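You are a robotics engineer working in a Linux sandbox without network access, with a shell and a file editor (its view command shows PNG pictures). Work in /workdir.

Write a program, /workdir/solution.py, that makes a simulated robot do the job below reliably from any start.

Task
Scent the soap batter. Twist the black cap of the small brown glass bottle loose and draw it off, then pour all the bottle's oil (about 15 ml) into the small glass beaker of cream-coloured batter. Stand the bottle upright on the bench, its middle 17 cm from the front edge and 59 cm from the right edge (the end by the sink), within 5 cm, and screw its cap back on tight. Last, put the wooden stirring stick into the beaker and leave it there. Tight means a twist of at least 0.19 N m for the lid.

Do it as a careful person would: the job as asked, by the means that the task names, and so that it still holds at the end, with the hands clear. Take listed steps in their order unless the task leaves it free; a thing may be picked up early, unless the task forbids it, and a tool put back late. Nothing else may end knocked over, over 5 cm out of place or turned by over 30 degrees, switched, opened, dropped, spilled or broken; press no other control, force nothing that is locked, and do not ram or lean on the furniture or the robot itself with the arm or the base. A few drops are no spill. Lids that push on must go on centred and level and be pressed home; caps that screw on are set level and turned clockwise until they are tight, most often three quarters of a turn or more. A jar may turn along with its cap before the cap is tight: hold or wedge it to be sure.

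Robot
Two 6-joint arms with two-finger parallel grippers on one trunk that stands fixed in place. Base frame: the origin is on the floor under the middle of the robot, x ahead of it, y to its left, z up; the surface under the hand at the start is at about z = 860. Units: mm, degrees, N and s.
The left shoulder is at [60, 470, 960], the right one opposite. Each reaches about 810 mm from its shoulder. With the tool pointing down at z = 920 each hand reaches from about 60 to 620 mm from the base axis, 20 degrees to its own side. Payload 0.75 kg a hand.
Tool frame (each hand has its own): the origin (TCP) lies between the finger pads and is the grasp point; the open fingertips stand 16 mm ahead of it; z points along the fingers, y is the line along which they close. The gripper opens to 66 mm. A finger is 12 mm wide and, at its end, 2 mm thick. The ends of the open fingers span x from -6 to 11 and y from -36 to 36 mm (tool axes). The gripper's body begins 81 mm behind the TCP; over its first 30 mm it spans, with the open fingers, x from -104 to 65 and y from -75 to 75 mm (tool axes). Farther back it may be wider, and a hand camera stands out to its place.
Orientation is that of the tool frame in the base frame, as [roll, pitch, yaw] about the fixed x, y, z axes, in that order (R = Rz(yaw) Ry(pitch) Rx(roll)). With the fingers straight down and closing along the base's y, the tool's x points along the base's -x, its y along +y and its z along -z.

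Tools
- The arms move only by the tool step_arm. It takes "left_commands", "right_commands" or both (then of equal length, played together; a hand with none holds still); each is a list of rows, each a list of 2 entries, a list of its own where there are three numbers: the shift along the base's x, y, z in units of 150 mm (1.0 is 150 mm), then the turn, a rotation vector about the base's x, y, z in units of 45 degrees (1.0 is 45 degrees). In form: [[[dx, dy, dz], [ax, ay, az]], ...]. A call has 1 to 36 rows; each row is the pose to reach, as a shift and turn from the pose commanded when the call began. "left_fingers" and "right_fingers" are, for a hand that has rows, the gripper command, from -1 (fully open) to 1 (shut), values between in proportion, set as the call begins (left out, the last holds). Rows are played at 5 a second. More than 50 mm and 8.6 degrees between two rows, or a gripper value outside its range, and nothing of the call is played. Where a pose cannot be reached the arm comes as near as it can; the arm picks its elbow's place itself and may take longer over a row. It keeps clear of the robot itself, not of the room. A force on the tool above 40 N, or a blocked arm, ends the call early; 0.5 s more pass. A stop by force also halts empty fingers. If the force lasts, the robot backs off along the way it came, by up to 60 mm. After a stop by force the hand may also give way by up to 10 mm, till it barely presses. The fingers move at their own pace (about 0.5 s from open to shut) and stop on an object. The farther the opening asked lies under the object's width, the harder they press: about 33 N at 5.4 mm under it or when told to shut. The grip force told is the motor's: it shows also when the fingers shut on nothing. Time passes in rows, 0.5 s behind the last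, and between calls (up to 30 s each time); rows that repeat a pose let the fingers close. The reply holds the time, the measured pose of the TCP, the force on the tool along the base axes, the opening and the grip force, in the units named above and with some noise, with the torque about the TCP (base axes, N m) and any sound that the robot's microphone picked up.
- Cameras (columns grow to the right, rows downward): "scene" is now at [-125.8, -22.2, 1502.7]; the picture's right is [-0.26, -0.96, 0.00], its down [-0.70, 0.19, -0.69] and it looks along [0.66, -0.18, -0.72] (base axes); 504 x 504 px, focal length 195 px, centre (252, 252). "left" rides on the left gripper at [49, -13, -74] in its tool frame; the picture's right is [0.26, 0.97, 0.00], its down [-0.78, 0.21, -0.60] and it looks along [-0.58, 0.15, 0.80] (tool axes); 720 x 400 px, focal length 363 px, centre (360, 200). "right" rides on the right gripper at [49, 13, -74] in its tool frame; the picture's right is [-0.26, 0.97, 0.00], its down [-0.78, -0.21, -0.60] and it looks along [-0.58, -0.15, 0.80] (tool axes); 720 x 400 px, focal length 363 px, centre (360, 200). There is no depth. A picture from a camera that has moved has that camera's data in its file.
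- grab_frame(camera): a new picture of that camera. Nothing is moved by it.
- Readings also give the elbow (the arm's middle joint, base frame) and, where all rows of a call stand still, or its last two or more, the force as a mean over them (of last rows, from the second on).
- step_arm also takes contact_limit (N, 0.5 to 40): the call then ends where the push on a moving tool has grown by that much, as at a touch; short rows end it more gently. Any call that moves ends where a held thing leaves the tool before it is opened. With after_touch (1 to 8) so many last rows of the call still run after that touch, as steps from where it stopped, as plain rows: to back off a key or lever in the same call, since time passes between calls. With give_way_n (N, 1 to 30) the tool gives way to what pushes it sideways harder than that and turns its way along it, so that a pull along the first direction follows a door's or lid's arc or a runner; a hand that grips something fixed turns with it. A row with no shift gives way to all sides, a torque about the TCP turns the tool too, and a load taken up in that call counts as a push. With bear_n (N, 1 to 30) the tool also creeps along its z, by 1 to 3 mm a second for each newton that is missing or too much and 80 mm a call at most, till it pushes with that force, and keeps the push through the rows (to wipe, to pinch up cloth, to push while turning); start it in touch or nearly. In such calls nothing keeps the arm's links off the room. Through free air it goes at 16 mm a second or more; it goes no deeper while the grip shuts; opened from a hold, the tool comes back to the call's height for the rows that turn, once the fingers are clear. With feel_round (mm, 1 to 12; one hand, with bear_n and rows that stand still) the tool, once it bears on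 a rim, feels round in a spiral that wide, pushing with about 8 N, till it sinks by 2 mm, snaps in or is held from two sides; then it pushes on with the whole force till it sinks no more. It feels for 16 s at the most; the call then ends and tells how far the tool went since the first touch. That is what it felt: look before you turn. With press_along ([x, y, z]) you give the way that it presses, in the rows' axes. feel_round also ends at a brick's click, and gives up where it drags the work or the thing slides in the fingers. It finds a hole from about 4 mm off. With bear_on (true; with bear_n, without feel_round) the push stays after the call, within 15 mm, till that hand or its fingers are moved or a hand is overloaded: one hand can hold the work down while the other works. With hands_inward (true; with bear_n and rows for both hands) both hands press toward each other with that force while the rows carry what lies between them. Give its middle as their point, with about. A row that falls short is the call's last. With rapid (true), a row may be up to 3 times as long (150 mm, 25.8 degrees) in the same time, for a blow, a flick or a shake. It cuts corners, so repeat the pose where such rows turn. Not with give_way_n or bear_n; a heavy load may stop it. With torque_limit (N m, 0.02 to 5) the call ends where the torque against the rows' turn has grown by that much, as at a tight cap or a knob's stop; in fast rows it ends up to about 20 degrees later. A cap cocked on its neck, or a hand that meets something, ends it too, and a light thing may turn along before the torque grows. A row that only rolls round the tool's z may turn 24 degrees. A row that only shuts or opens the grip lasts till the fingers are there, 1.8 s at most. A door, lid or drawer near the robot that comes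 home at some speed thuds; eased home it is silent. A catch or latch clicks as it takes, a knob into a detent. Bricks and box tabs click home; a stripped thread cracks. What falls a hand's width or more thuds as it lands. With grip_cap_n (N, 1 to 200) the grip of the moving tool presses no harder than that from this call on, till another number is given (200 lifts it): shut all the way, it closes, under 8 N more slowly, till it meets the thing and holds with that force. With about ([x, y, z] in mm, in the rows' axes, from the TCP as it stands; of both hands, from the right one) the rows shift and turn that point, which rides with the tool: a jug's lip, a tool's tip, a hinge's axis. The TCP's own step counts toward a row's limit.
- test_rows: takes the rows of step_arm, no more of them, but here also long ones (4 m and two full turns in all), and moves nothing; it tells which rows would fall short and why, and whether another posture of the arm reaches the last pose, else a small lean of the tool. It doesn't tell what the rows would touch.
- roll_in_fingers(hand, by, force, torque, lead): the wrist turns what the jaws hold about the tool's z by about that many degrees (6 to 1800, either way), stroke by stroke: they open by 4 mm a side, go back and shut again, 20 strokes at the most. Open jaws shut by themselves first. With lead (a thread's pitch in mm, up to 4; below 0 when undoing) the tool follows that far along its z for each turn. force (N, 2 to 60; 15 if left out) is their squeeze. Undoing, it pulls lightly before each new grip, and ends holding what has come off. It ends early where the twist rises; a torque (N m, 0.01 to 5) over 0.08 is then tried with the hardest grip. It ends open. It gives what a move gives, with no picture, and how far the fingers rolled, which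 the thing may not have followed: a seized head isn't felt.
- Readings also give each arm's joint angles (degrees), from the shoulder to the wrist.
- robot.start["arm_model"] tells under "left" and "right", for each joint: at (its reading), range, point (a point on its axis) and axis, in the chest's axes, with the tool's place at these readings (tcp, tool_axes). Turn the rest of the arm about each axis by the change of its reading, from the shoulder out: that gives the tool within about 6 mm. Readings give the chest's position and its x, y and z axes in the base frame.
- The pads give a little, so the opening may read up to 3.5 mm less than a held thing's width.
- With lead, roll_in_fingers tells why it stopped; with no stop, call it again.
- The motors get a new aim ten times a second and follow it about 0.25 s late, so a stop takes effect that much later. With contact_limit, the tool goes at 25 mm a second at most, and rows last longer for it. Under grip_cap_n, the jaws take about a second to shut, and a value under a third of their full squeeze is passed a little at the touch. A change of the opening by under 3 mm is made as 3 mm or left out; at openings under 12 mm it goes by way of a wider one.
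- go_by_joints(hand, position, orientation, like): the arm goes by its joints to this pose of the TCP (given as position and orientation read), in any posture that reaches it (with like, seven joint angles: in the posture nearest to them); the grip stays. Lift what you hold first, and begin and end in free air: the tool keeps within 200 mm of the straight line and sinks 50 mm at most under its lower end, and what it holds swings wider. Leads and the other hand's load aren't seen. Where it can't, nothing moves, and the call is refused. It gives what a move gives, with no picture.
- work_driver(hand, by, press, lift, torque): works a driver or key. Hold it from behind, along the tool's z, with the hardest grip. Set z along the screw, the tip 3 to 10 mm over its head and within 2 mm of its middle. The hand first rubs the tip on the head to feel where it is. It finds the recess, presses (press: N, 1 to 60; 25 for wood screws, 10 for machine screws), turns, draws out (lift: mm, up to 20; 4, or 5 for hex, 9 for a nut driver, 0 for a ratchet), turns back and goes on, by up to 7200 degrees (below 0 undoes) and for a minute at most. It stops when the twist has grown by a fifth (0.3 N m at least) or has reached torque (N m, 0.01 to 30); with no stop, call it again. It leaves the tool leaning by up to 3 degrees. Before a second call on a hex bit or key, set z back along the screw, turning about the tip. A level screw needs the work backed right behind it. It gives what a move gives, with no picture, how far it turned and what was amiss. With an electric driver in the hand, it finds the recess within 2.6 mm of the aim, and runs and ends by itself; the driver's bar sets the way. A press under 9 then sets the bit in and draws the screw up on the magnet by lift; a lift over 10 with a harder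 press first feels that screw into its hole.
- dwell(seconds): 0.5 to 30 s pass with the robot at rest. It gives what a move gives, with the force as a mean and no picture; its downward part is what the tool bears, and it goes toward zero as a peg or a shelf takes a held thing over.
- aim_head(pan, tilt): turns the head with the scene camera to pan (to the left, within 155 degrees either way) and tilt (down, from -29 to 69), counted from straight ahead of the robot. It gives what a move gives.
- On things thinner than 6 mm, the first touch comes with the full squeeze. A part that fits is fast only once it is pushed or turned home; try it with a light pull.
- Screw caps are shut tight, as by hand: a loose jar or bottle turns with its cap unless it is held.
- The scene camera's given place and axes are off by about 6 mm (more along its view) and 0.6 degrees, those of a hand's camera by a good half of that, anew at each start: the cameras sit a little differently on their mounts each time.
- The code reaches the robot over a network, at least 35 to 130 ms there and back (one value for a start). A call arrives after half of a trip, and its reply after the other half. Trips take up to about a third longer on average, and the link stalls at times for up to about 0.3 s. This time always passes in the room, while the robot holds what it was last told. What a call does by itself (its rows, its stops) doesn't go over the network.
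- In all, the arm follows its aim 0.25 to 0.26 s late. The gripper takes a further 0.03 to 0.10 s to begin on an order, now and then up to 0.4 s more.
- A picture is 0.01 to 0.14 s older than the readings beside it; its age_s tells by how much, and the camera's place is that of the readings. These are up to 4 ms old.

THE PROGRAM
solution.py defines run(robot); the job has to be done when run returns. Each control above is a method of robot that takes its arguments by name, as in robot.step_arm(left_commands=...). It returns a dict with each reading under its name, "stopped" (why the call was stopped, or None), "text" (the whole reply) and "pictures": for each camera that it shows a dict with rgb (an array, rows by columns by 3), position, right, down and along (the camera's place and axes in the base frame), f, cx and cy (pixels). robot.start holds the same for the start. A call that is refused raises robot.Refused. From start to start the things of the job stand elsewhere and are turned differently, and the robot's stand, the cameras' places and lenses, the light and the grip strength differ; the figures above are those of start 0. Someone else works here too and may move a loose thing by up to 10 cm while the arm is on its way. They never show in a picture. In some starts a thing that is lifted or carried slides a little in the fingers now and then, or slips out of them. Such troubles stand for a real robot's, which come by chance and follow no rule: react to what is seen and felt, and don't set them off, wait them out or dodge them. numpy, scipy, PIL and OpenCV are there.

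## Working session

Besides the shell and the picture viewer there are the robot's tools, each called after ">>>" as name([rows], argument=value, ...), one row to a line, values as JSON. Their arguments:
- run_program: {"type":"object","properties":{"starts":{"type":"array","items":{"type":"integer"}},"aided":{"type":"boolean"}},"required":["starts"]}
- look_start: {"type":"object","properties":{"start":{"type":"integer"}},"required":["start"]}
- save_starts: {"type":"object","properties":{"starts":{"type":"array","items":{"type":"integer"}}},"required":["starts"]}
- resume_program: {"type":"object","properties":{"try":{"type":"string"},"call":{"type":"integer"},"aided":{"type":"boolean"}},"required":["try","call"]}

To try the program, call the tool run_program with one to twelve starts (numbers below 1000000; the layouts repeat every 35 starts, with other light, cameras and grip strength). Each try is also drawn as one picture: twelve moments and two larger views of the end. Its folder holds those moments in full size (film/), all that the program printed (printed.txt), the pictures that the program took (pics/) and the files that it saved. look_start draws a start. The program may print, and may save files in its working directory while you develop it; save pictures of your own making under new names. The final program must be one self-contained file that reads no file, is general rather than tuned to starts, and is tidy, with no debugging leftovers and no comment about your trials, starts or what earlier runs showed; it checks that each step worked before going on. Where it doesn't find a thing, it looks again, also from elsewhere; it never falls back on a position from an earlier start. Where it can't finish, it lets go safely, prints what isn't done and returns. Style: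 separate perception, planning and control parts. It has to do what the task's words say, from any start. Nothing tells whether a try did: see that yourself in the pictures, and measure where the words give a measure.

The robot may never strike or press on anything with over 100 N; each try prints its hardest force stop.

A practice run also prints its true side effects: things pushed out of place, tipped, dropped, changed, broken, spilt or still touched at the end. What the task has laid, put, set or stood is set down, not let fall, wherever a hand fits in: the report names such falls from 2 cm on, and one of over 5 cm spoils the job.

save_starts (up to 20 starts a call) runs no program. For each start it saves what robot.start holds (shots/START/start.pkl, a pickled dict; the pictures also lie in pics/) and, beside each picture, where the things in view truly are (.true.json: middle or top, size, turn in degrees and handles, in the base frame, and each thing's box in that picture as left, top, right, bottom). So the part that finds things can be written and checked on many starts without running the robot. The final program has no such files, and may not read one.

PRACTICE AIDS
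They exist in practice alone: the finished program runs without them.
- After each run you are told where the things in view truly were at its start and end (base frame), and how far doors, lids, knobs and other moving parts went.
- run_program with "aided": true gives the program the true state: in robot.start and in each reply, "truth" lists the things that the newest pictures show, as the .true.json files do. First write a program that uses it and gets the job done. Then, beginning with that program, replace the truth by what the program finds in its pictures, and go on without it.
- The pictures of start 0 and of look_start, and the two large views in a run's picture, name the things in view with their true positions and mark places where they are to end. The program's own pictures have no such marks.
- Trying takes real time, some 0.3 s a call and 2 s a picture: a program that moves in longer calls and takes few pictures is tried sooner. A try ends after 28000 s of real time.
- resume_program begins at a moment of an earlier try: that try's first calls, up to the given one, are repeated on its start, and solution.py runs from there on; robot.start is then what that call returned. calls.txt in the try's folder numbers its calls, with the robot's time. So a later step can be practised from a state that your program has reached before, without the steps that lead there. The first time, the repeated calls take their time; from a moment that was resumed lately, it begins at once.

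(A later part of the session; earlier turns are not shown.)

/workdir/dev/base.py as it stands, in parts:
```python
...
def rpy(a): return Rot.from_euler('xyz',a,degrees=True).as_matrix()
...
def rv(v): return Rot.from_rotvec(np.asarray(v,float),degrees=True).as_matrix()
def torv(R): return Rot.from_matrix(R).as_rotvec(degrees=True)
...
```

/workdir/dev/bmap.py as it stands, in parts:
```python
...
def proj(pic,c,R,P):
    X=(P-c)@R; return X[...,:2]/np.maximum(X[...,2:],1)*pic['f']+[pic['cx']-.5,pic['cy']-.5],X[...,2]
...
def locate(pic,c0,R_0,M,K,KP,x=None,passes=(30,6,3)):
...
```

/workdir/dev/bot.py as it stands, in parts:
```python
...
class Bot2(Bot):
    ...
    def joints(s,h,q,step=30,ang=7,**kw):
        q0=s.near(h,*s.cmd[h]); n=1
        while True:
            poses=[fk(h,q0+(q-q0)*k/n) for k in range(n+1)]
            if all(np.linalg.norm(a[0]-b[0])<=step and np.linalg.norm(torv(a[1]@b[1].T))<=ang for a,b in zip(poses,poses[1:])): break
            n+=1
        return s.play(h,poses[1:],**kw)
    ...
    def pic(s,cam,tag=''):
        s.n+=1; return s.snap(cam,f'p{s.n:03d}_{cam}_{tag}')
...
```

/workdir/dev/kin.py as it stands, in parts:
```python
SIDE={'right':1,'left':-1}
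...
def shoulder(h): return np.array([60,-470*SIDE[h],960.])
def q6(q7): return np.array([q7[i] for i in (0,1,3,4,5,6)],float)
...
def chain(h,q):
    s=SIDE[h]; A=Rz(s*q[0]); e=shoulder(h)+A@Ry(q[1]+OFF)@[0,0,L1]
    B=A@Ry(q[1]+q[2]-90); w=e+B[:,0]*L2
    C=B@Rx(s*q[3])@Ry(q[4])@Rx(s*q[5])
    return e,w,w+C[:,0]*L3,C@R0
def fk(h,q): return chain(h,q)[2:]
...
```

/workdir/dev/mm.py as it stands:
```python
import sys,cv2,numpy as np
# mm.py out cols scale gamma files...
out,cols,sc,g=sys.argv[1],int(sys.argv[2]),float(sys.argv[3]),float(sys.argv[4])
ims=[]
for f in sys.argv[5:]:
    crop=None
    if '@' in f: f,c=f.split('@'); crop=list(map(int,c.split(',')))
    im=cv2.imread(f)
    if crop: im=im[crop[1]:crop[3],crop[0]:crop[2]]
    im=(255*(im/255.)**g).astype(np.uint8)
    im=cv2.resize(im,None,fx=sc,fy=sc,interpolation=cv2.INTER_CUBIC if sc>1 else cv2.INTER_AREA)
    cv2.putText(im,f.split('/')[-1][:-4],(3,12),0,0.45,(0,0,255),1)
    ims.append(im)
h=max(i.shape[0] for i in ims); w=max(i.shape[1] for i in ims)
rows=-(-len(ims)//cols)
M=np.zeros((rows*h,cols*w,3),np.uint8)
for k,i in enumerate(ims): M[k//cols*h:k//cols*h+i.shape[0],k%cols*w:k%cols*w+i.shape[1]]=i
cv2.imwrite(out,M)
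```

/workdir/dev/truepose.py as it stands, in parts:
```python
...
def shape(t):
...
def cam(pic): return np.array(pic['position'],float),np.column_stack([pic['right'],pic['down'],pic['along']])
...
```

>>> run_program(starts=[1,2,3])

```text
start 1: the program ran to its end; ended at 77 s after 68 calls; force stops 0; side effects: none; picture: runs/007_start1/film.png
truly, at the start (base frame, mm): oil dropper bottle middle [330.0, 140.0, 900.0], turned -60.0 degrees; batter beaker middle [574.0, 3.0, 907.0], turned 174.0 degrees; soap bench top [675.0, 550.0, 860.0], turned -90.0 degrees; stirring stick middle [720.0, -280.0, 959.0], turned -90.0 degrees; lid middle [330.0, 140.0, 934.0], turned -60.0 degrees; kitchen scale tare button middle [524.0, 95.0, 879.0], slid to -0.0 (shut 0.0, open 2.0); soap mould middle [525.0, -150.0, 878.0], turned -90.0 degrees; fresh calendula soap bar middle [520.0, 375.0, 872.0], turned -96.0 degrees; rubber stamp middle [520.0, -280.0, 899.0], turned -90.0 degrees; kitchen scale middle [610.0, 150.0, 869.0], turned -90.0 degrees; press lever middle [648.0, 430.0, 1174.0], turned to -0.0 degrees (shut 0.0, open 90.0); fresh juniper soap bar middle [625.0, 310.0, 872.0], turned -5.0 degrees
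truly, at the end (base frame, mm): oil dropper bottle middle [330.0, 140.0, 900.0], turned -60.0 degrees; batter beaker middle [574.0, 3.0, 907.0], turned 174.0 degrees; soap bench top [675.0, 550.0, 860.0], turned -90.0 degrees; lid middle [330.0, 140.0, 934.0], turned -60.0 degrees; soap mould middle [525.0, -150.0, 878.0], turned -90.0 degrees; kitchen scale tare button middle [524.0, 95.0, 879.0], slid to -0.0 (shut 0.0, open 2.0); fresh calendula soap bar middle [520.0, 375.0, 872.0], turned -96.0 degrees; press lever middle [648.0, 430.0, 1174.0], turned to -0.0 degrees (shut 0.0, open 90.0); rubber stamp middle [520.0, -280.0, 899.0], turned -90.0 degrees; fresh lavender soap bar middle [525.0, 500.0, 872.0], turned -86.0 degrees; press ram middle [660.0, 470.0, 1034.0], slid to -0.0 (shut 0.0, open 38.0); soap mould middle [630.0, -190.0, 878.0], turned -90.0 degrees; kitchen scale middle [610.0, 150.0, 869.0], turned -90.0 degrees; fresh juniper soap bar middle [625.0, 310.0, 872.0], turned -5.0 degrees; measuring jug middle [720.0, -50.0, 932.0], turned 110.0 degrees; pink pigment pump middle [753.0, 51.0, 1004.0], slid to -0.0 (shut 0.0, open 13.0)
truly, parts that move: kitchen scale tare button slides from 0 (shut) to 2 (open) mm: -0 at the start, -0 to -0 on the way, -0 at the end; press lever turns from 0 (shut) to 90 (open) degrees: -0 at the start, -0 to -0 on the way, -0 at the end; pink pigment pump slides from 0 (shut) to 13 (open) mm: -0 at the start, -0 to -0 on the way, -0 at the end; press ram slides from 0 (shut) to 38 (open) mm: -0 at the start, -0 to -0 on the way, -0 at the end; right hot plate heat dial turns from 210 (shut) to 0 (open) degrees: 210 at the start, 210 to 210 on the way, 210 at the end; left hot plate heat dial turns from 210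 (shut) to 0 (open) degrees: 210 at the start, 210 to 210 on the way, 210 at the end
skip left [364.22712803130116, 150.63142150440981, 1090.5113917899178]
skip left [286.1499530758476, 119.91699531946861, 1091.0354078335026]

start 2: the program ran to its end; ended at 76 s after 66 calls; force stops 0; side effects: none; picture: runs/007_start2/film.png
truly, at the start (base frame, mm): oil dropper bottle middle [330.0, 140.0, 900.0], turned -60.0 degrees; batter beaker middle [530.0, -3.0, 907.0], turned -15.0 degrees; soap bench top [675.0, 550.0, 860.0], turned -90.0 degrees; stirring stick middle [720.0, -280.0, 959.0], turned -90.0 degrees; lid middle [330.0, 140.0, 934.0], turned -60.0 degrees; kitchen scale tare button middle [524.0, 95.0, 879.0], slid to -0.0 (shut 0.0, open 2.0); soap mould middle [525.0, -150.0, 878.0], turned -90.0 degrees; rubber stamp middle [520.0, -280.0, 899.0], turned -90.0 degrees; kitchen scale middle [610.0, 150.0, 869.0], turned -90.0 degrees
truly, at the end (base frame, mm): oil dropper bottle middle [330.0, 140.0, 900.0], turned -60.0 degrees; batter beaker middle [530.0, -3.0, 907.0], turned -15.0 degrees; soap bench top [675.0, 550.0, 860.0], turned -90.0 degrees; lid middle [330.0, 140.0, 934.0], turned -60.0 degrees; soap mould middle [525.0, -150.0, 878.0], turned -90.0 degrees; fresh calendula soap bar middle [520.0, 375.0, 872.0], turned -96.0 degrees; rubber stamp middle [520.0, -280.0, 899.0], turned -90.0 degrees; kitchen scale tare button middle [524.0, 95.0, 879.0], slid to -0.0 (shut 0.0, open 2.0); press lever middle [648.0, 430.0, 1174.0], turned to -0.0 degrees (shut 0.0, open 90.0); fresh lavender soap bar middle [525.0, 500.0, 872.0], turned -86.0 degrees; press ram middle [660.0, 470.0, 1034.0], slid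 to -0.0 (shut 0.0, open 38.0); soap mould middle [630.0, -190.0, 878.0], turned -90.0 degrees; fresh juniper soap bar middle [625.0, 310.0, 872.0], turned -5.0 degrees; kitchen scale middle [610.0, 150.0, 869.0], turned -90.0 degrees; measuring jug middle [720.0, -50.0, 932.0], turned 110.0 degrees
truly, parts that move: kitchen scale tare button slides from 0 (shut) to 2 (open) mm: -0 at the start, -0 to -0 on the way, -0 at the end; press lever turns from 0 (shut) to 90 (open) degrees: -0 at the start, -0 to -0 on the way, -0 at the end; press ram slides from 0 (shut) to 38 (open) mm: -0 at the start, -0 to -0 on the way, -0 at the end; pink pigment pump slides from 0 (shut) to 13 (open) mm: -0 at the start, -0 to -0 on the way, -0 at the end; left hot plate heat dial turns from 210 (shut) to 0 (open) degrees: 210 at the start, 210 to 210 on the way, 210 at the end; right hot plate heat dial turns from 210 (shut) to 0 (open) degrees: 210 at the start, 210 to 210 on the way, 210 at the end
skip left [381.58224946161204, 157.18995811275414, 1102.428090677194]
skip left [376.1027033656818, 129.00942027228024, 1118.8272542103039]
skip right [464.1787656158232, 46.41866895827215, 1113.9379351393861]

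start 3: the program ran to its end; ended at 79 s after 66 calls; force stops 0; side effects: none; picture: runs/007_start3/film.png
truly, at the start (base frame, mm): oil dropper bottle middle [330.0, 140.0, 900.0], turned -60.0 degrees; batter beaker middle [442.0, -26.0, 907.0], turned 39.0 degrees; soap bench top [675.0, 550.0, 860.0], turned -90.0 degrees; stirring stick middle [720.0, -280.0, 959.0], turned -90.0 degrees; lid middle [330.0, 140.0, 934.0], turned -60.0 degrees; kitchen scale tare button middle [524.0, 95.0, 879.0], slid to -0.0 (shut 0.0, open 2.0); fresh calendula soap bar middle [520.0, 375.0, 872.0], turned -96.0 degrees; soap mould middle [525.0, -150.0, 878.0], turned -90.0 degrees; kitchen scale middle [610.0, 150.0, 869.0], turned -90.0 degrees; press lever middle [648.0, 430.0, 1174.0], turned to -0.0 degrees (shut 0.0, open 90.0); rubber stamp middle [520.0, -280.0, 899.0], turned -90.0 degrees; fresh juniper soap bar middle [625.0, 310.0, 872.0], turned -5.0 degrees
truly, at the end (base frame, mm): oil dropper bottle middle [330.0, 140.0, 900.0], turned -60.0 degrees; batter beaker middle [442.0, -26.0, 907.0], turned 39.0 degrees; soap bench top [675.0, 550.0, 860.0], turned -90.0 degrees; soap mould middle [525.0, -150.0, 878.0], turned -90.0 degrees; lid middle [330.0, 140.0, 934.0], turned -60.0 degrees; rubber stamp middle [520.0, -280.0, 899.0], turned -90.0 degrees; kitchen scale tare button middle [524.0, 95.0, 879.0], slid to -0.0 (shut 0.0, open 2.0); fresh calendula soap bar middle [520.0, 375.0, 872.0], turned -96.0 degrees; soap mould middle [630.0, -190.0, 878.0], turned -90.0 degrees; press lever middle [648.0, 430.0, 1174.0], turned to -0.0 degrees (shut 0.0, open 90.0); fresh lavender soap bar middle [525.0, 500.0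, 872.0], turned -86.0 degrees; measuring jug middle [720.0, -50.0, 932.0], turned 110.0 degrees; press ram middle [660.0, 470.0, 1034.0], slid to -0.0 (shut 0.0, open 38.0); kitchen scale middle [610.0, 150.0, 869.0], turned -90.0 degrees; fresh juniper soap bar middle [625.0, 310.0, 872.0], turned -5.0 degrees; batch card middle [530.0, -420.0, 860.0], turned -87.0 degrees
truly, parts that move: kitchen scale tare button slides from 0 (shut) to 2 (open) mm: -0 at the start, -0 to -0 on the way, -0 at the end; press lever turns from 0 (shut) to 90 (open) degrees: -0 at the start, -0 to -0 on the way, -0 at the end; pink pigment pump slides from 0 (shut) to 13 (open) mm: -0 at the start, -0 to -0 on the way, -0 at the end; press ram slides from 0 (shut) to 38 (open) mm: -0 at the start, -0 to -0 on the way, -0 at the end; left hot plate heat dial turns from 210 (shut) to 0 (open) degrees: 210 at the start, 210 to 210 on the way, 210 at the end; right hot plate heat dial turns from 210 (shut) to 0 (open) degrees: 210 at the start, 210 to 210 on the way, 210 at the end
skip left [388.26291834624135, 33.20616813044113, 1083.5832580713986]
skip left [398.5308298352057, 101.15312517701267, 1072.570471701195]
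skip right [453.9946091965836, 95.5629316460664, 1118.0528074281215]
```

```bash
cd /workdir; cat > dev/t5.py <<'E'
import sys; sys.path.insert(0,'dev')
from bmap import *
import os
M,K,KP=pickle.load(open('dev/map.pkl','rb'))
np.set_printoptions(precision=1,suppress=True,linewidth=170)
for s in (1,2,3):
    cf=f'dev/loc007_{s}.pkl'
    if not os.path.exists(cf):
        O=[]
        for f in sorted(glob.glob(f'runs/007_start{s}/p*.pkl')):
            D=pickle.load(open(f,'rb')); c,R=cam(D['pic']); h=D['cam']
            x,idx,u=locate(D['pic'],c,R,M,K,KP,passes=(40,6,3))
            O.append(dict(h=h,x=x,P=np.c_[KP[idx],idx*0+860],u=u,c=c,R=R,q=q6(D[h+'_joint angles']),p=np.array(D[h+'_position']),T=rpy(D[h+'_orientation'])))
        pickle.dump(O,open(cf,'wb'))
    O=pickle.load(open(cf,'rb')); pic=dict(f=363,cx=360,cy=200)
    for h in SIDE:
        V=[o for o in O if o['h']==h and len(o['u'])>=20]
        def tool(o,x,flex):
            e,w,t,T=chain(h,o['q']); sh=shoulder(h); r=lambda a:np.hypot(*(a-sh)[:2])
            dq=x[:6].copy()
            dq[1]+=x[18]*(r(w)-400)/300; dq[2]+=x[19]*(r(t)-r(e)-300)/300
            dq[4]+=x[20]*np.cos(np.radians(o['q'][3]))*np.hypot(*T[:2,2])
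            p1,T1=fk(h,o['q']+dq); B=rv(x[9:12])
            return sh+B@(p1+(o['p']-t)-sh)+x[6:9],B@T1@T.T@o['T']
        def camera(o,x):
            p,T=tool(o,x,0); cm=(o['c']-o['p'])@o['T']+x[12:15]; return p+T@cm,T@rv(x[15:18])@o['T'].T@o['R']
        for name,on in (('joints+mount',[0,1,2,3,4,5,12,13,14,15,16,17]),('+shift',[*range(9),*range(12,18)]),('+tilt',range(18)),('+flex',range(21))):
            on=list(on); sig=np.array([3]*6+[15]*3+[2]*3+[4]*3+[.4]*3+[2]*3)
            def full(y): x=np.zeros(21); x[on]=y; return x
            def f(y):
                x=full(y); return np.concatenate([(proj(pic,*camera(o,x),o['P'])[0]-o['u']).ravel()*min(1,5/len(o['u'])**.5) for o in V]+[y/sig[on]*2])
            r=least_squares(f,np.zeros(len(on)),loss='soft_l1'); x=full(r.x)
            dp=np.array([camera(o,x)[0]-o['c']-o['x'][:3] for o in V]); dr=np.array([torv(camera(o,x)[1]@(rv(o['x'][3:])@o['R']).T) for o in V])
            print(s,h,len(V),name,'px %.2f'%r.fun.std(),'dp',np.sqrt((dp**2).mean(0)),'dr',np.sqrt((dr**2).mean(0)),'\n     ',x[:6],x[6:9],x[9:12],x[12:15],x[15:18],x[18:])
E
python3 dev/t5.py
```

```text
1 right 17 joints+mount px 0.94 dp [1.5 2.8 0.9] dr [0.4 0.3 0.3] 
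      [-1.4  0.1 -0.3  3.2  1.3  1.6] [0. 0. 0.] [0. 0. 0.] [-3.7  0.3  0.1] [0.3 0.1 0. ] [0. 0. 0.]
1 right 17 +shift px 0.71 dp [1.5 1.4 1.7] dr [0.2 0.3 0.2] 
      [-0.9 -0.1  0.3  3.5  1.2  2. ] [ 7.3 -3.   1.4] [0. 0. 0.] [-4.2 -1.3 -1.2] [-0.1  0.3  0. ] [0. 0. 0.]
1 right 17 +tilt px 0.66 dp [2.1 1.7 1.2] dr [0.2 0.4 0.2] 
      [-0.5  2.1 -0.3  3.4  1.2  1.9] [ 5.9 -4.9 -1.2] [ 1.8 -0.9 -0.4] [-4.4 -1.7 -2.1] [-0.2  0.3  0. ] [0. 0. 0.]
1 right 17 +flex px 0.65 dp [1.8 1.4 1.2] dr [0.2 0.4 0.2] 
      [-0.5  0.6  0.2  3.4  1.2  1.9] [ 7.4 -3.  -2.4] [ 1.  -0.4 -0.4] [-4.7 -1.8 -2.2] [-0.2  0.4  0. ] [ 0.4 -0.1  0.1]
1 left 11 joints+mount px 0.83 dp [1.9 1.1 1.3] dr [0.2 0.4 0.2] 
      [-0.1  0.9 -1.3 -1.1  2.3 -1. ] [0. 0. 0.] [0. 0. 0.] [ 2.1 -2.1 -2.2] [ 0.3 -0.5 -0. ] [0. 0. 0.]
1 left 11 +shift px 0.69 dp [1.7 0.7 1. ] dr [0.2 0.4 0.2] 
      [ 0.4  0.3 -1.  -1.   2.7 -0.6] [ 5.9  0.1 -5. ] [0. 0. 0.] [ 2.4 -2.3 -3.1] [ 0.2 -0.5 -0. ] [0. 0. 0.]
1 left 11 +tilt px 0.67 dp [1.5 1.2 0.9] dr [0.2 0.3 0.2] 
      [-0.   1.2 -1.1 -1.   2.6 -0.6] [ 5.3  0.7 -3.4] [-0.7 -0.1 -0.4] [ 2.7 -2.9 -3.4] [ 0.1 -0.6 -0. ] [0. 0. 0.]
1 left 11 +flex px 0.60 dp [1.1 1.1 0.6] dr [0.2 0.2 0.2] 
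      [ 0.1  0.4 -1.1 -1.2  2.5 -0.7] [ 5.1 -0.8 -4.1] [-0.3  0.4 -0.2] [ 2.4 -2.4 -3.5] [ 0.2 -0.5  0. ] [ 0.1 -0.2  0.9]
2 right 16 joints+mount px 0.58 dp [1.5 0.9 0.9] dr [0.1 0.3 0.1] 
      [ 0.1  0.2 -0.1 -0.5 -0.   0.1] [0. 0. 0.] [0. 0. 0.] [-0.7 -5.6 -6.2] [-0.2  0.1  0. ] [0. 0. 0.]
2 right 16 +shift px 0.58 dp [1.2 0.9 1. ] dr [0.1 0.3 0.1] 
      [ 0.1  0.2 -0.  -0.5 -0.   0.1] [0.7 0.5 0.3] [0. 0. 0.] [-0.6 -5.4 -6.4] [-0.2  0.1  0. ] [0. 0. 0.]
2 right 16 +tilt px 0.57 dp [1.4 1.  1. ] dr [0.1 0.3 0.1] 
      [-0.1  0.8 -0.1 -0.6  0.   0.1] [0.8 0.2 0.4] [ 0.5 -0.1  0.2] [-0.5 -5.4 -6.6] [-0.2  0.1  0. ] [0. 0. 0.]
2 right 16 +flex px 0.57 dp [1.2 1.  0.9] dr [0.1 0.3 0.1] 
      [-0.1  0.4  0.1 -0.6 -0.   0.1] [ 1.5  1.  -0.5] [ 0.2 -0.   0.2] [-0.2 -5.3 -7.4] [-0.2  0.   0. ] [ 0.1 -0.3  0.1]
2 left 8 joints+mount px 1.07 dp [2.2 2.7 1.1] dr [0.4 0.4 0.2] 
      [ 1.3  0.7 -0.3 -4.3  0.3  0.5] [0. 0. 0.] [0. 0. 0.] [ 1.4  2.1 -2.9] [-0.1  0.4 -0. ] [0. 0. 0.]
2 left 8 +shift px 0.65 dp [2.3 1.  0.7] dr [0.1 0.4 0.2] 
      [ 1.6  0.5 -0.2 -4.3  0.9  0.8] [ 5.7 -2.6 -0.2] [0. 0. 0.] [ 4.7  0.8 -2.9] [-0.2 -0.1 -0. ] [0. 0. 0.]
2 left 8 +tilt px 0.63 dp [1.4 1.1 0.5] dr [0.1 0.2 0.2] 
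      [ 1.   0.  -0.1 -4.3  1.   0.8] [ 5.4 -3.3 -1.8] [ 0.4 -0.1 -0.5] [ 4.6  1.4 -2.9] [-0.1 -0.2 -0. ] [0. 0. 0.]
2 left 8 +flex px 0.60 dp [1.1 1.  0.4] dr [0.2 0.2 0.2] 
      [ 0.9 -0.2 -0.1 -4.3  0.8  0.6] [ 3.9 -3.9 -0.7] [ 0.5  0.  -0.4] [ 4.2  1.6 -1.4] [-0.2 -0.  -0. ] [0.1 0.  0.5]
3 right 17 joints+mount px 0.40 dp [1.6 0.9 1.2] dr [0.2 0.3 0.1] 
      [ 0.2 -0.3  0.5  0.6 -1.4 -4.1] [0. 0. 0.] [0. 0. 0.] [-0.6 -3.  -1.8] [-0.3 -0.2 -0. ] [0. 0. 0.]
3 right 17 +shift px 0.25 dp [0.2 0.6 0.4] dr [0.1 0.1 0. ] 
      [-0.2 -0.   0.1  0.5 -1.4 -4.5] [-5.   0.8 -0.2] [0. 0. 0.] [-0.4 -2.  -0.5] [-0.  -0.3 -0. ] [0. 0. 0.]
3 right 17 +tilt px 0.25 dp [0.3 0.6 0.4] dr [0.1 0.1 0. ] 
      [-0.1  0.1  0.1  0.5 -1.4 -4.5] [-5.   0.6 -0.3] [ 0.1 -0.1 -0.1] [-0.5 -2.  -0.5] [-0.  -0.2 -0. ] [0. 0. 0.]
3 right 17 +flex px 0.25 dp [0.2 0.6 0.4] dr [0.1 0.1 0. ] 
      [-0.1  0.1  0.1  0.5 -1.4 -4.5] [-4.8  0.7 -0.5] [ 0.1 -0.1 -0. ] [-0.5 -2.  -0.7] [-0.  -0.3 -0. ] [ 0.  -0.1 -0. ]
3 left 11 joints+mount px 0.61 dp [1.2 1.4 0.8] dr [0.2 0.2 0.1] 
      [ 0.9  0.5 -0.3 -3.1  0.8  0.2] [0. 0. 0.] [0. 0. 0.] [-7.9  0.6  4. ] [-0.2  0.6 -0. ] [0. 0. 0.]
3 left 11 +shift px 0.39 dp [1.  0.8 0.5] dr [0.1 0.2 0. ] 
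      [ 0.9  0.4  0.1 -3.   0.9  0.3] [ 3.7 -1.5  1.9] [0. 0. 0.] [-5.7  0.8  4.5] [-0.2  0.3 -0. ] [0. 0. 0.]
3 left 11 +tilt px 0.36 dp [0.4 0.7 0.4] dr [0.1 0.1 0.1] 
      [ 0.8 -0.4  0.2 -2.9  1.1  0.3] [ 4.4 -2.3  1. ] [ 0.6  0.2 -0.2] [-5.5  1.4  4.7] [-0.   0.3 -0. ] [0. 0. 0.]
3 left 11 +flex px 0.36 dp [0.4 0.7 0.4] dr [0.1 0.1 0.1] 
      [ 0.7 -0.3  0.1 -2.9  1.1  0.2] [ 4.  -2.3  1.2] [ 0.5  0.2 -0.2] [-5.6  1.4  4.8] [-0.   0.3 -0. ] [ 0.   0.1 -0. ]
```

```bash
cd /workdir; cat > dev/t6.py <<'E'
exec(open('dev/base.py').read()); exec(open('dev/kin.py').read())
np.set_printoptions(precision=2,suppress=True,linewidth=170)
def lever(h,q):
    "d(height of elbow, wrist, tcp)/dq in m/rad"
    z=lambda q:np.array([a[2] for a in chain(h,q)[:3]])
    return np.array([(z(q+np.eye(6)[j]*1e-3)-z(q))/np.radians(1e-3)/1000 for j in range(6)])
rows=[]
for s in (1,2,3):
    for h,q0,q,qm in pickle.load(open(f'runs/007_start{s}/joints.pkl','rb')): rows.append((s,h,q-q0,qm-q,lever(h,q),q))
for j in range(6):
    R=[r for r in rows if abs(r[2][j])>3.5]; e=np.array([r[3][j] for r in R]); sg=np.array([np.sign(r[2][j]) for r in R]); G=-np.array([r[4][j] for r in R])
    g=G[:,1]*0.5+G[:,2]*0.5
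    for nm,A in (('c',np.c_[g*0+1,-sg]),('g',np.c_[g,-sg]),('g+',np.c_[g*0+1,g,-sg,-sg*abs(g)]),('full',np.c_[G,-sg,-sg*abs(g)])):
        c=np.linalg.lstsq(A,e,rcond=1e-4)[0]; r=e-A@c; print(j,nm,len(R),c,'sd %.2f'%r.std(),'g',g.min().round(2),g.max().round(2))
    print('   by start/hand: bias, extra friction',[(s,h[0],round(float(np.mean([x for x,y in zip(r,R) if y[:2]==(s,h)])),2),round(float(np.mean([-x*k for x,y,k in zip(r,R,sg) if y[:2]==(s,h)])),2)) for s in (1,2,3) for h in SIDE])
E
python3 dev/t6.py
```

```text
0 c 74 [0.   0.24] sd 0.15 g -0.0 0.0
0 g 74 [0.   0.24] sd 0.15 g -0.0 0.0
0 g+ 74 [0.   0.   0.24 0.  ] sd 0.15 g -0.0 0.0
0 full 74 [ 0.   -0.    0.    0.24  0.  ] sd 0.15 g -0.0 0.0
   by start/hand: bias, extra friction [(1, 'r', -0.05, -0.05), (1, 'l', -0.06, 0.0), (2, 'r', -0.01, -0.01), (2, 'l', 0.01, 0.03), (3, 'r', 0.07, -0.01), (3, 'l', 0.14, 0.12)]
1 c 80 [1.21 1.03] sd 0.33 g 0.27 0.58
1 g 80 [2.71 1.16] sd 0.26 g 0.27 0.58
1 g+ 80 [0.19 2.48 0.3  1.9 ] sd 0.24 g 0.27 0.58
1 full 80 [-0.37  2.44  0.69  0.3   1.91] sd 0.24 g 0.27 0.58
   by start/hand: bias, extra friction [(1, 'r', -0.08, -0.06), (1, 'l', 0.04, -0.01), (2, 'r', -0.04, 0.04), (2, 'l', 0.01, 0.09), (3, 'r', 0.12, -0.01), (3, 'l', -0.03, -0.05)]
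2 c 83 [0.43 0.73] sd 0.44 g 0.26 0.38
2 g 83 [1.31 0.74] sd 0.44 g 0.26 0.38
2 g+ 83 [0.21 0.7  0.65 0.25] sd 0.44 g 0.26 0.38
2 full 83 [0.   0.7  0.62 0.66 0.24] sd 0.44 g 0.26 0.38
   by start/hand: bias, extra friction [(1, 'r', 0.11, 0.09), (1, 'l', -0.05, -0.2), (2, 'r', 0.08, 0.09), (2, 'l', 0.18, -0.02), (3, 'r', -0.18, -0.01), (3, 'l', -0.12, -0.06)]
3 c 83 [0.05 0.31] sd 0.21 g -0.03 0.07
3 g 83 [2.44 0.29] sd 0.20 g -0.03 0.07
3 g+ 83 [-0.01  2.37  0.24  1.7 ] sd 0.20 g -0.03 0.07
3 full 83 [ 0.   -0.    1.08  0.24  1.7 ] sd 0.20 g -0.03 0.07
   by start/hand: bias, extra friction [(1, 'r', 0.05, -0.06), (1, 'l', 0.03, 0.02), (2, 'r', 0.01, -0.0), (2, 'l', 0.03, 0.04), (3, 'r', -0.09, -0.0), (3, 'l', -0.04, 0.05)]
4 c 86 [-0.02  0.37] sd 0.25 g -0.02 0.07
4 g 86 [-0.09  0.38] sd 0.25 g -0.02 0.07
4 g+ 86 [-0.03  0.55  0.32  1.76] sd 0.25 g -0.02 0.07
4 full 86 [ 0.    0.   -0.11  0.33  1.64] sd 0.25 g -0.02 0.07
   by start/hand: bias, extra friction [(1, 'r', -0.05, 0.01), (1, 'l', -0.01, -0.0), (2, 'r', -0.04, -0.04), (2, 'l', -0.08, 0.01), (3, 'r', 0.08, 0.02), (3, 'l', -0.01, 0.02)]
5 c 91 [0.02 0.32] sd 0.31 g -0.0 0.0
5 g 91 [-0.    0.32] sd 0.31 g -0.0 0.0
5 g+ 91 [ 0.02 -0.    0.32  0.  ] sd 0.31 g -0.0 0.0
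5 full 91 [ 0.    0.   -0.    0.32  0.  ] sd 0.31 g -0.0 0.0
   by start/hand: bias, extra friction [(1, 'r', 0.08, 0.04), (1, 'l', -0.17, -0.08), (2, 'r', 0.05, -0.06), (2, 'l', -0.06, 0.13), (3, 'r', 0.03, -0.03), (3, 'l', 0.05, 0.05)]
```

```bash
cd /workdir; R=runs/005_start0/pics; python3 dev/mm.py v/a.png 4 4 0.6 $R/006_left.png@180,80,280,200 $R/006_left.png@450,140,550,260 $R/052_right.png@170,130,270,250 $R/052_right.png@470,60,570,180;  python3 dev/mm.py v/b.png 4 2.6 0.7 $R/006_left.png@285,0,425,200 $R/052_right.png@275,10,415,210 runs/005_start1/pics/052_right.png@205,0,345,200 runs/005_start2/pics/052_right.png@300,0,440,200; python3 -c "
import cv2,numpy as np
a=cv2.imread('v/a.png');b=cv2.imread('v/b.png'); b=np.pad(b,((0,0),(0,a.shape[1]-b.shape[1]),(0,0))); cv2.imwrite('v/a.png',np.vstack([a,b]))"
```

```text
(no output)
```

View /workdir/v/a.png

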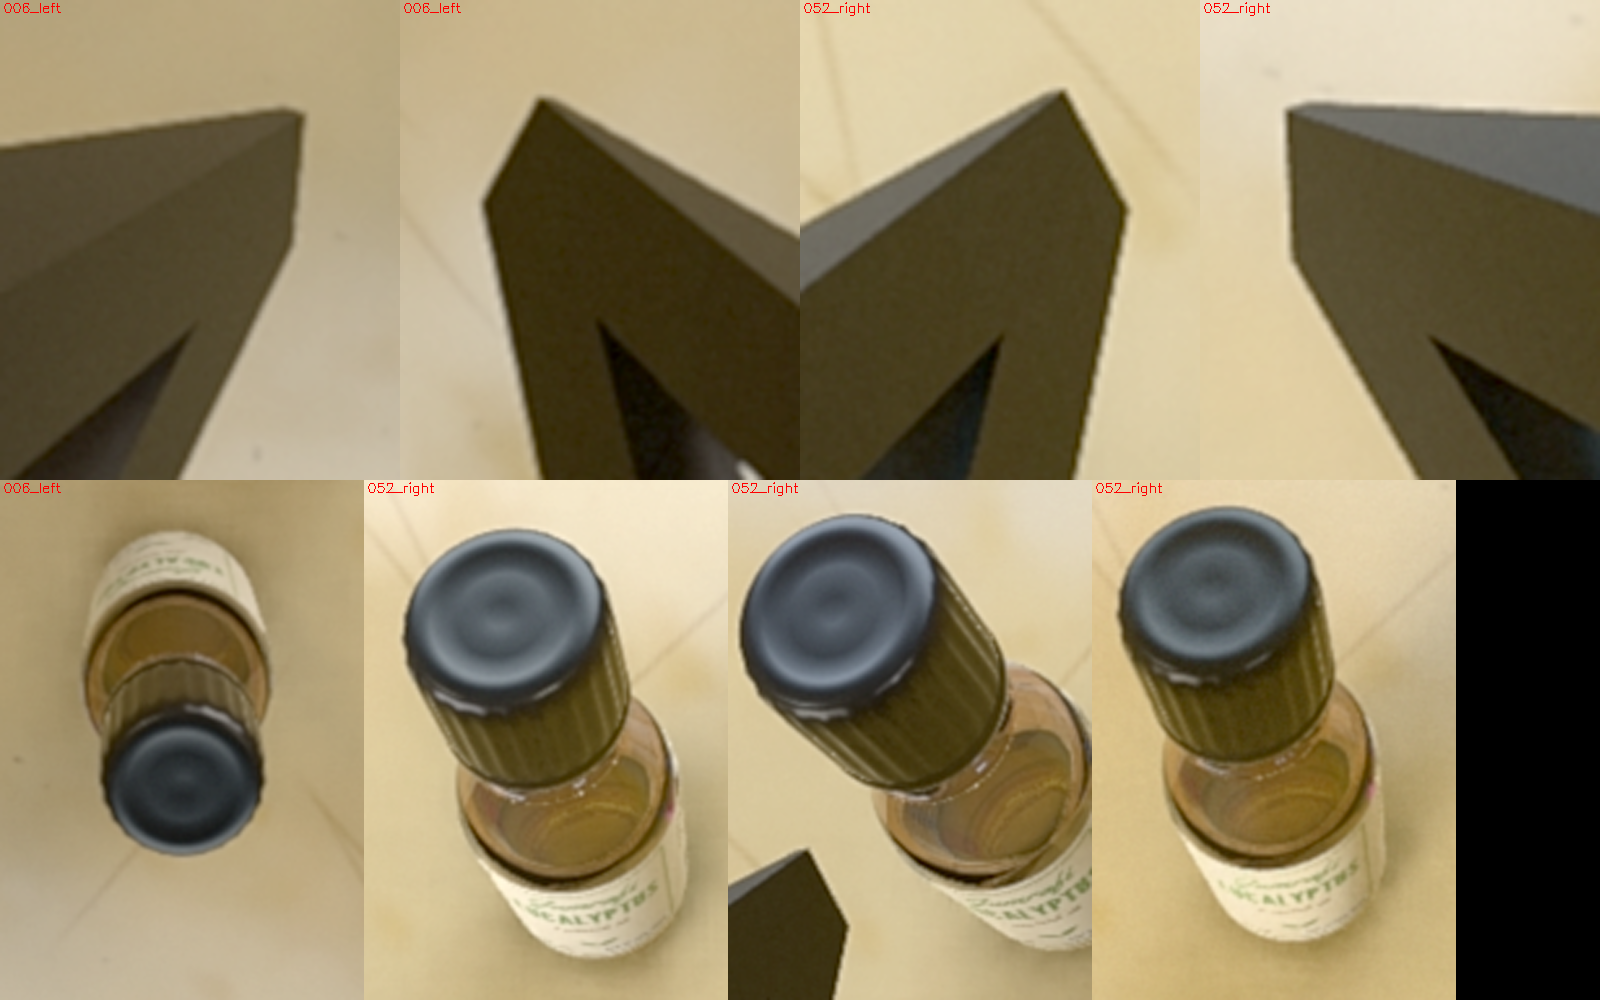

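```bash
cd /workdir; cat > dev/t7.py <<'E'
import sys; sys.path.insert(0,'dev')
from truepose import *
np.set_printoptions(precision=2,suppress=True,linewidth=170)
def line(P):
    v=cv2.fitLine(P.astype(np.float32),cv2.DIST_HUBER,0,.01,.01).ravel(); return v[2:],v[:2]
def inter(a,b): return a[0]+a[1]*np.linalg.solve(np.c_[a[1],-b[1]],b[0]-a[0])[0]
for h in ('left','right'):
  out={0:[],1:[]}; MM=[]
  for s in range(35):
    D=pickle.load(open(f'shots/{s}/start.pkl','rb')); pic=D['pictures'][h]
    if D[h+'_position'][1]<-300: continue
    c,R=cam(pic); T=rpy(D[h+'_orientation']); cm=(c-D[h+'_position'])@T; Rm=T.T@R; MM.append(np.r_[cm,Rm.T.ravel()])
    g=cv2.resize(pic['rgb'][...,0],None,fx=4,fy=4,interpolation=cv2.INTER_CUBIC); m=(g<0.55*np.percentile(g,75)).astype(np.uint8)
    cs=cv2.findContours(m,cv2.RETR_EXTERNAL,cv2.CHAIN_APPROX_NONE)[0]; C=(np.vstack(sorted(cs,key=len)[-6:])[:,0]+.5)/4
    for k,y in enumerate((-33,33)):
        pr=lambda P:(lambda X:X[:2]/X[2]*363+[360,200])((np.array(P)-cm)@Rm)
        a=pr([6,y,16]); big=[(c_[:,0]+.5)/4 for c_ in cs if cv2.contourArea(c_)>16*5000]; C=np.vstack(big)
        N=C[np.linalg.norm(C-a,axis=1)<55]
        if len(N)<50: continue
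        A=N[np.argmax(N@np.array([-np.sign(y)*.6,-.8]))]; b=pr([-6,y,16])-a+A; d=(b-A)/np.linalg.norm(b-A); L=np.linalg.norm(b-A)
        N=C[np.linalg.norm(C-A,axis=1)<75]; t=(N-A)@d; w=(N-A)@np.array([-d[1],d[0]]); r=np.linalg.norm(N-A,axis=1)
        tip=N[(t>5)&(t<L-7)&(abs(w)<5)]; inn=N[(t>L+5)&(abs(w)<0.65*(t-L)+5)]; ou=N[(r>12)&(r<50)&(abs(w)>1.0*t)&(abs(w)>8)]
        if min(len(tip),len(inn),len(ou))<30: continue
        lt,li,lo=line(tip),line(inn),line(ou); A2,B2=inter(lt,lo),inter(lt,li)
        di=li[1]*np.sign(li[1][1]); do=lo[1]*np.sign(lo[1][0])*np.sign(y)
        out[k].append(np.r_[A2,B2,A2+do*50,B2+di*50])
  MM=np.mean(MM,0); cm=MM[:3]; Rm=MM[3:].reshape(3,3).T; print(h,cm,'\n',Rm.T.round(4).tolist())
  for k,y in enumerate((-33,33)):
    O=np.array(out[k]); mu=np.median(O,0); mean=O.mean(0); print(len(O),mean,O.std(0))
    for u in mean.reshape(-1,2):
        d=Rm@np.r_[(u-[360,200])/363,1]; print('    y-plane',cm+d*(y-cm[1])/d[1],' x=6',cm+d*(6-cm[0])/d[0],' z=16',cm+d*(16-cm[2])/d[2])
E
python3 dev/t7.py
```

```text
left [ 48.47 -12.82 -73.44] 
 [[0.2559, 0.9667, -0.0], [-0.7757, 0.2053, -0.5968], [-0.5769, 0.1527, 0.8024]]
35 [241.92  92.42 239.46 130.98 192.14  96.61 220.31 173.03] [11.14 10.61 10.53 11.4  11.17 12.62 20.19  9.95]
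    y-plane [  9.46 -33.    15.35]  x=6 [  6.   -34.79  23.23]  z=16 [  9.18 -33.15  16.  ]
    y-plane [ -1.59 -33.    15.7 ]  x=6 [  6.   -29.94   2.19]  z=16 [ -1.76 -33.07  16.  ]
    y-plane [ 21.34 -33.   -17.82]  x=6 [  6.   -44.41  13.64]  z=16 [  4.85 -45.27  16.  ]
    y-plane [ -4.68 -33.    -0.59]  x=6 [  6.   -28.95 -15.22]  z=16 [-16.78 -37.59  16.  ]
8 [485.34 152.29 432.2  252.15 529.35 175.96 434.89 300.28] [ 10.9    8.48 102.08 191.71  11.4    9.69 112.8  190.03]
    y-plane [ 9.92 33.   14.39]  x=6 [ 6.   37.66 23.33]  z=16 [ 9.22 33.84 16.  ]
    y-plane [-29.52  33.    14.24]  x=6 [  6.    12.13 -25.69]  z=16 [-31.08  33.92  16.  ]
    y-plane [16.94 33.   -8.07]  x=6 [ 6.   48.89 14.6 ]  z=16 [ 5.33 49.87 16.  ]
    y-plane [-34.28  33.    -2.  ]  x=6 [  6.    10.7  -36.77]  z=16 [-55.12  44.54  16.  ]
right [ 48.6   12.83 -73.59] 
 [[-0.2562, 0.9666, -0.0002], [-0.7757, -0.2057, -0.5966], [-0.5768, -0.1528, 0.8025]]
3 [236.61 155.42 255.93 191.99 192.74 179.4  233.11 227.88] [ 3.46  5.73  7.46 13.55  3.85  6.43 11.27  5.05]
    y-plane [  8.97 -33.    14.43]  x=6 [  6.   -36.43  21.02]  z=16 [  8.26 -33.82  16.  ]
    y-plane [ -3.79 -33.    14.31]  x=6 [  6.   -24.44  -2.11]  z=16 [ -4.79 -33.88  16.  ]
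    y-plane [ 16.2  -33.    -8.22]  x=6 [  6.   -47.42  12.34]  z=16 [  4.19 -49.98  16.  ]
    y-plane [ -0.88 -33.    -5.11]  x=6 [  6.   -26.63 -14.63]  z=16 [-16.13 -47.13  16.  ]
31 [477.9   91.86 480.31 129.08 527.71  95.96 501.8  171.19] [ 7.61  7.62  7.27  9.44  7.67  9.16 14.    7.93]
    y-plane [ 9.73 33.   15.25]  x=6 [ 6.   34.93 23.77]  z=16 [ 9.4  33.17 16.  ]
    y-plane [-0.9  33.   15.58]  x=6 [ 6.   30.19  3.15]  z=16 [-1.13 33.09 16.  ]
    y-plane [ 21.58  33.   -17.95]  x=6 [ 6.   44.62 14.11]  z=16 [ 5.08 45.31 16.  ]
    y-plane [-2.84 33.   -2.54]  x=6 [  6.    29.53 -14.75]  z=16 [-16.27  38.26  16.  ]
```

```bash
cd /workdir; sed -i 's/(abs(w)<0.65\*(t-L)+5)/(abs(w)<1.1*(t-L)+5)/; s/(abs(w)>1.0\*t)/(abs(w)>1.0*t)\&(t<L)/; s/(t<L-7)/(t<L-9)/' dev/t7.py; python3 dev/t7.py | cut -c1-150
```

```text
left [ 48.47 -12.82 -73.44] 
 [[0.2559, 0.9667, -0.0], [-0.7757, 0.2053, -0.5968], [-0.5769, 0.1527, 0.8024]]
35 [241.91  92.43 239.49 130.97 192.13  96.61 220.34 173.01] [11.15 10.61 10.51 11.44 11.18 12.62 20.25  9.96]
    y-plane [  9.47 -33.    15.33]  x=6 [  6.   -34.79  23.23]  z=16 [  9.18 -33.15  16.  ]
    y-plane [ -1.6  -33.    15.74]  x=6 [  6.   -29.94   2.19]  z=16 [ -1.75 -33.06  16.  ]
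    y-plane [ 21.34 -33.   -17.82]  x=6 [  6.   -44.41  13.64]  z=16 [  4.85 -45.27  16.  ]
    y-plane [ -4.69 -33.    -0.56]  x=6 [  6.   -28.94 -15.21]  z=16 [-16.77 -37.59  16.  ]
35 [481.4  152.72 466.41 181.25 525.23 176.74 475.88 230.05] [10.13  8.23 10.55 10.74 10.6   9.27  9.88 10.39]
    y-plane [ 8.67 33.   16.32]  x=6 [ 6.   36.07 22.34]  z=16 [ 8.81 32.84 16.  ]
    y-plane [-1.26 33.   16.28]  x=6 [ 6.   26.31  3.19]  z=16 [-1.1  32.85 16.  ]
    y-plane [16.   33.   -6.98]  x=6 [ 6.   47.12 13.49]  z=16 [ 4.77 48.85 16.  ]
    y-plane [-5.12 33.   -1.31]  x=6 [  6.    23.49 -16.27]  z=16 [-17.98  44.    16.  ]
right [ 48.6   12.83 -73.59] 
 [[-0.2562, 0.9666, -0.0002], [-0.7757, -0.2057, -0.5966], [-0.5768, -0.1528, 0.8025]]
31 [239.66 152.14 255.25 181.81 195.85 176.21 244.55 229.94] [7.22 5.97 6.91 7.57 7.47 6.55 8.47 5.18]
    y-plane [  8.58 -33.    16.95]  x=6 [  6.   -35.95  22.79]  z=16 [  9.   -32.52  16.  ]
    y-plane [ -1.86 -33.    16.96]  x=6 [  6.   -25.86   2.85]  z=16 [ -1.33 -32.52  16.  ]
    y-plane [ 16.   -33.    -6.66]  x=6 [  6.   -47.05  13.86]  z=16 [  4.96 -48.52  16.  ]
    y-plane [ -5.12 -33.    -1.23]  x=6 [  6.   -23.52 -16.2 ]  z=16 [-17.9  -43.91  16.  ]
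31 [477.9   91.86 480.32 129.09 527.7   95.96 501.92 171.12] [ 7.6   7.62  7.28  9.39  7.66  9.16 13.88  7.77]
    y-plane [ 9.73 33.   15.25]  x=6 [ 6.   34.93 23.77]  z=16 [ 9.4  33.17 16.  ]
    y-plane [-0.9  33.   15.57]  x=6 [ 6.   30.19  3.15]  z=16 [-1.13 33.1  16.  ]
    y-plane [ 21.58  33.   -17.95]  x=6 [ 6.   44.62 14.11]  z=16 [ 5.08 45.3  16.  ]
    y-plane [-2.76 33.   -2.63]  x=6 [  6.    29.56 -14.74]  z=16 [-16.25  38.3   16.  ]
```

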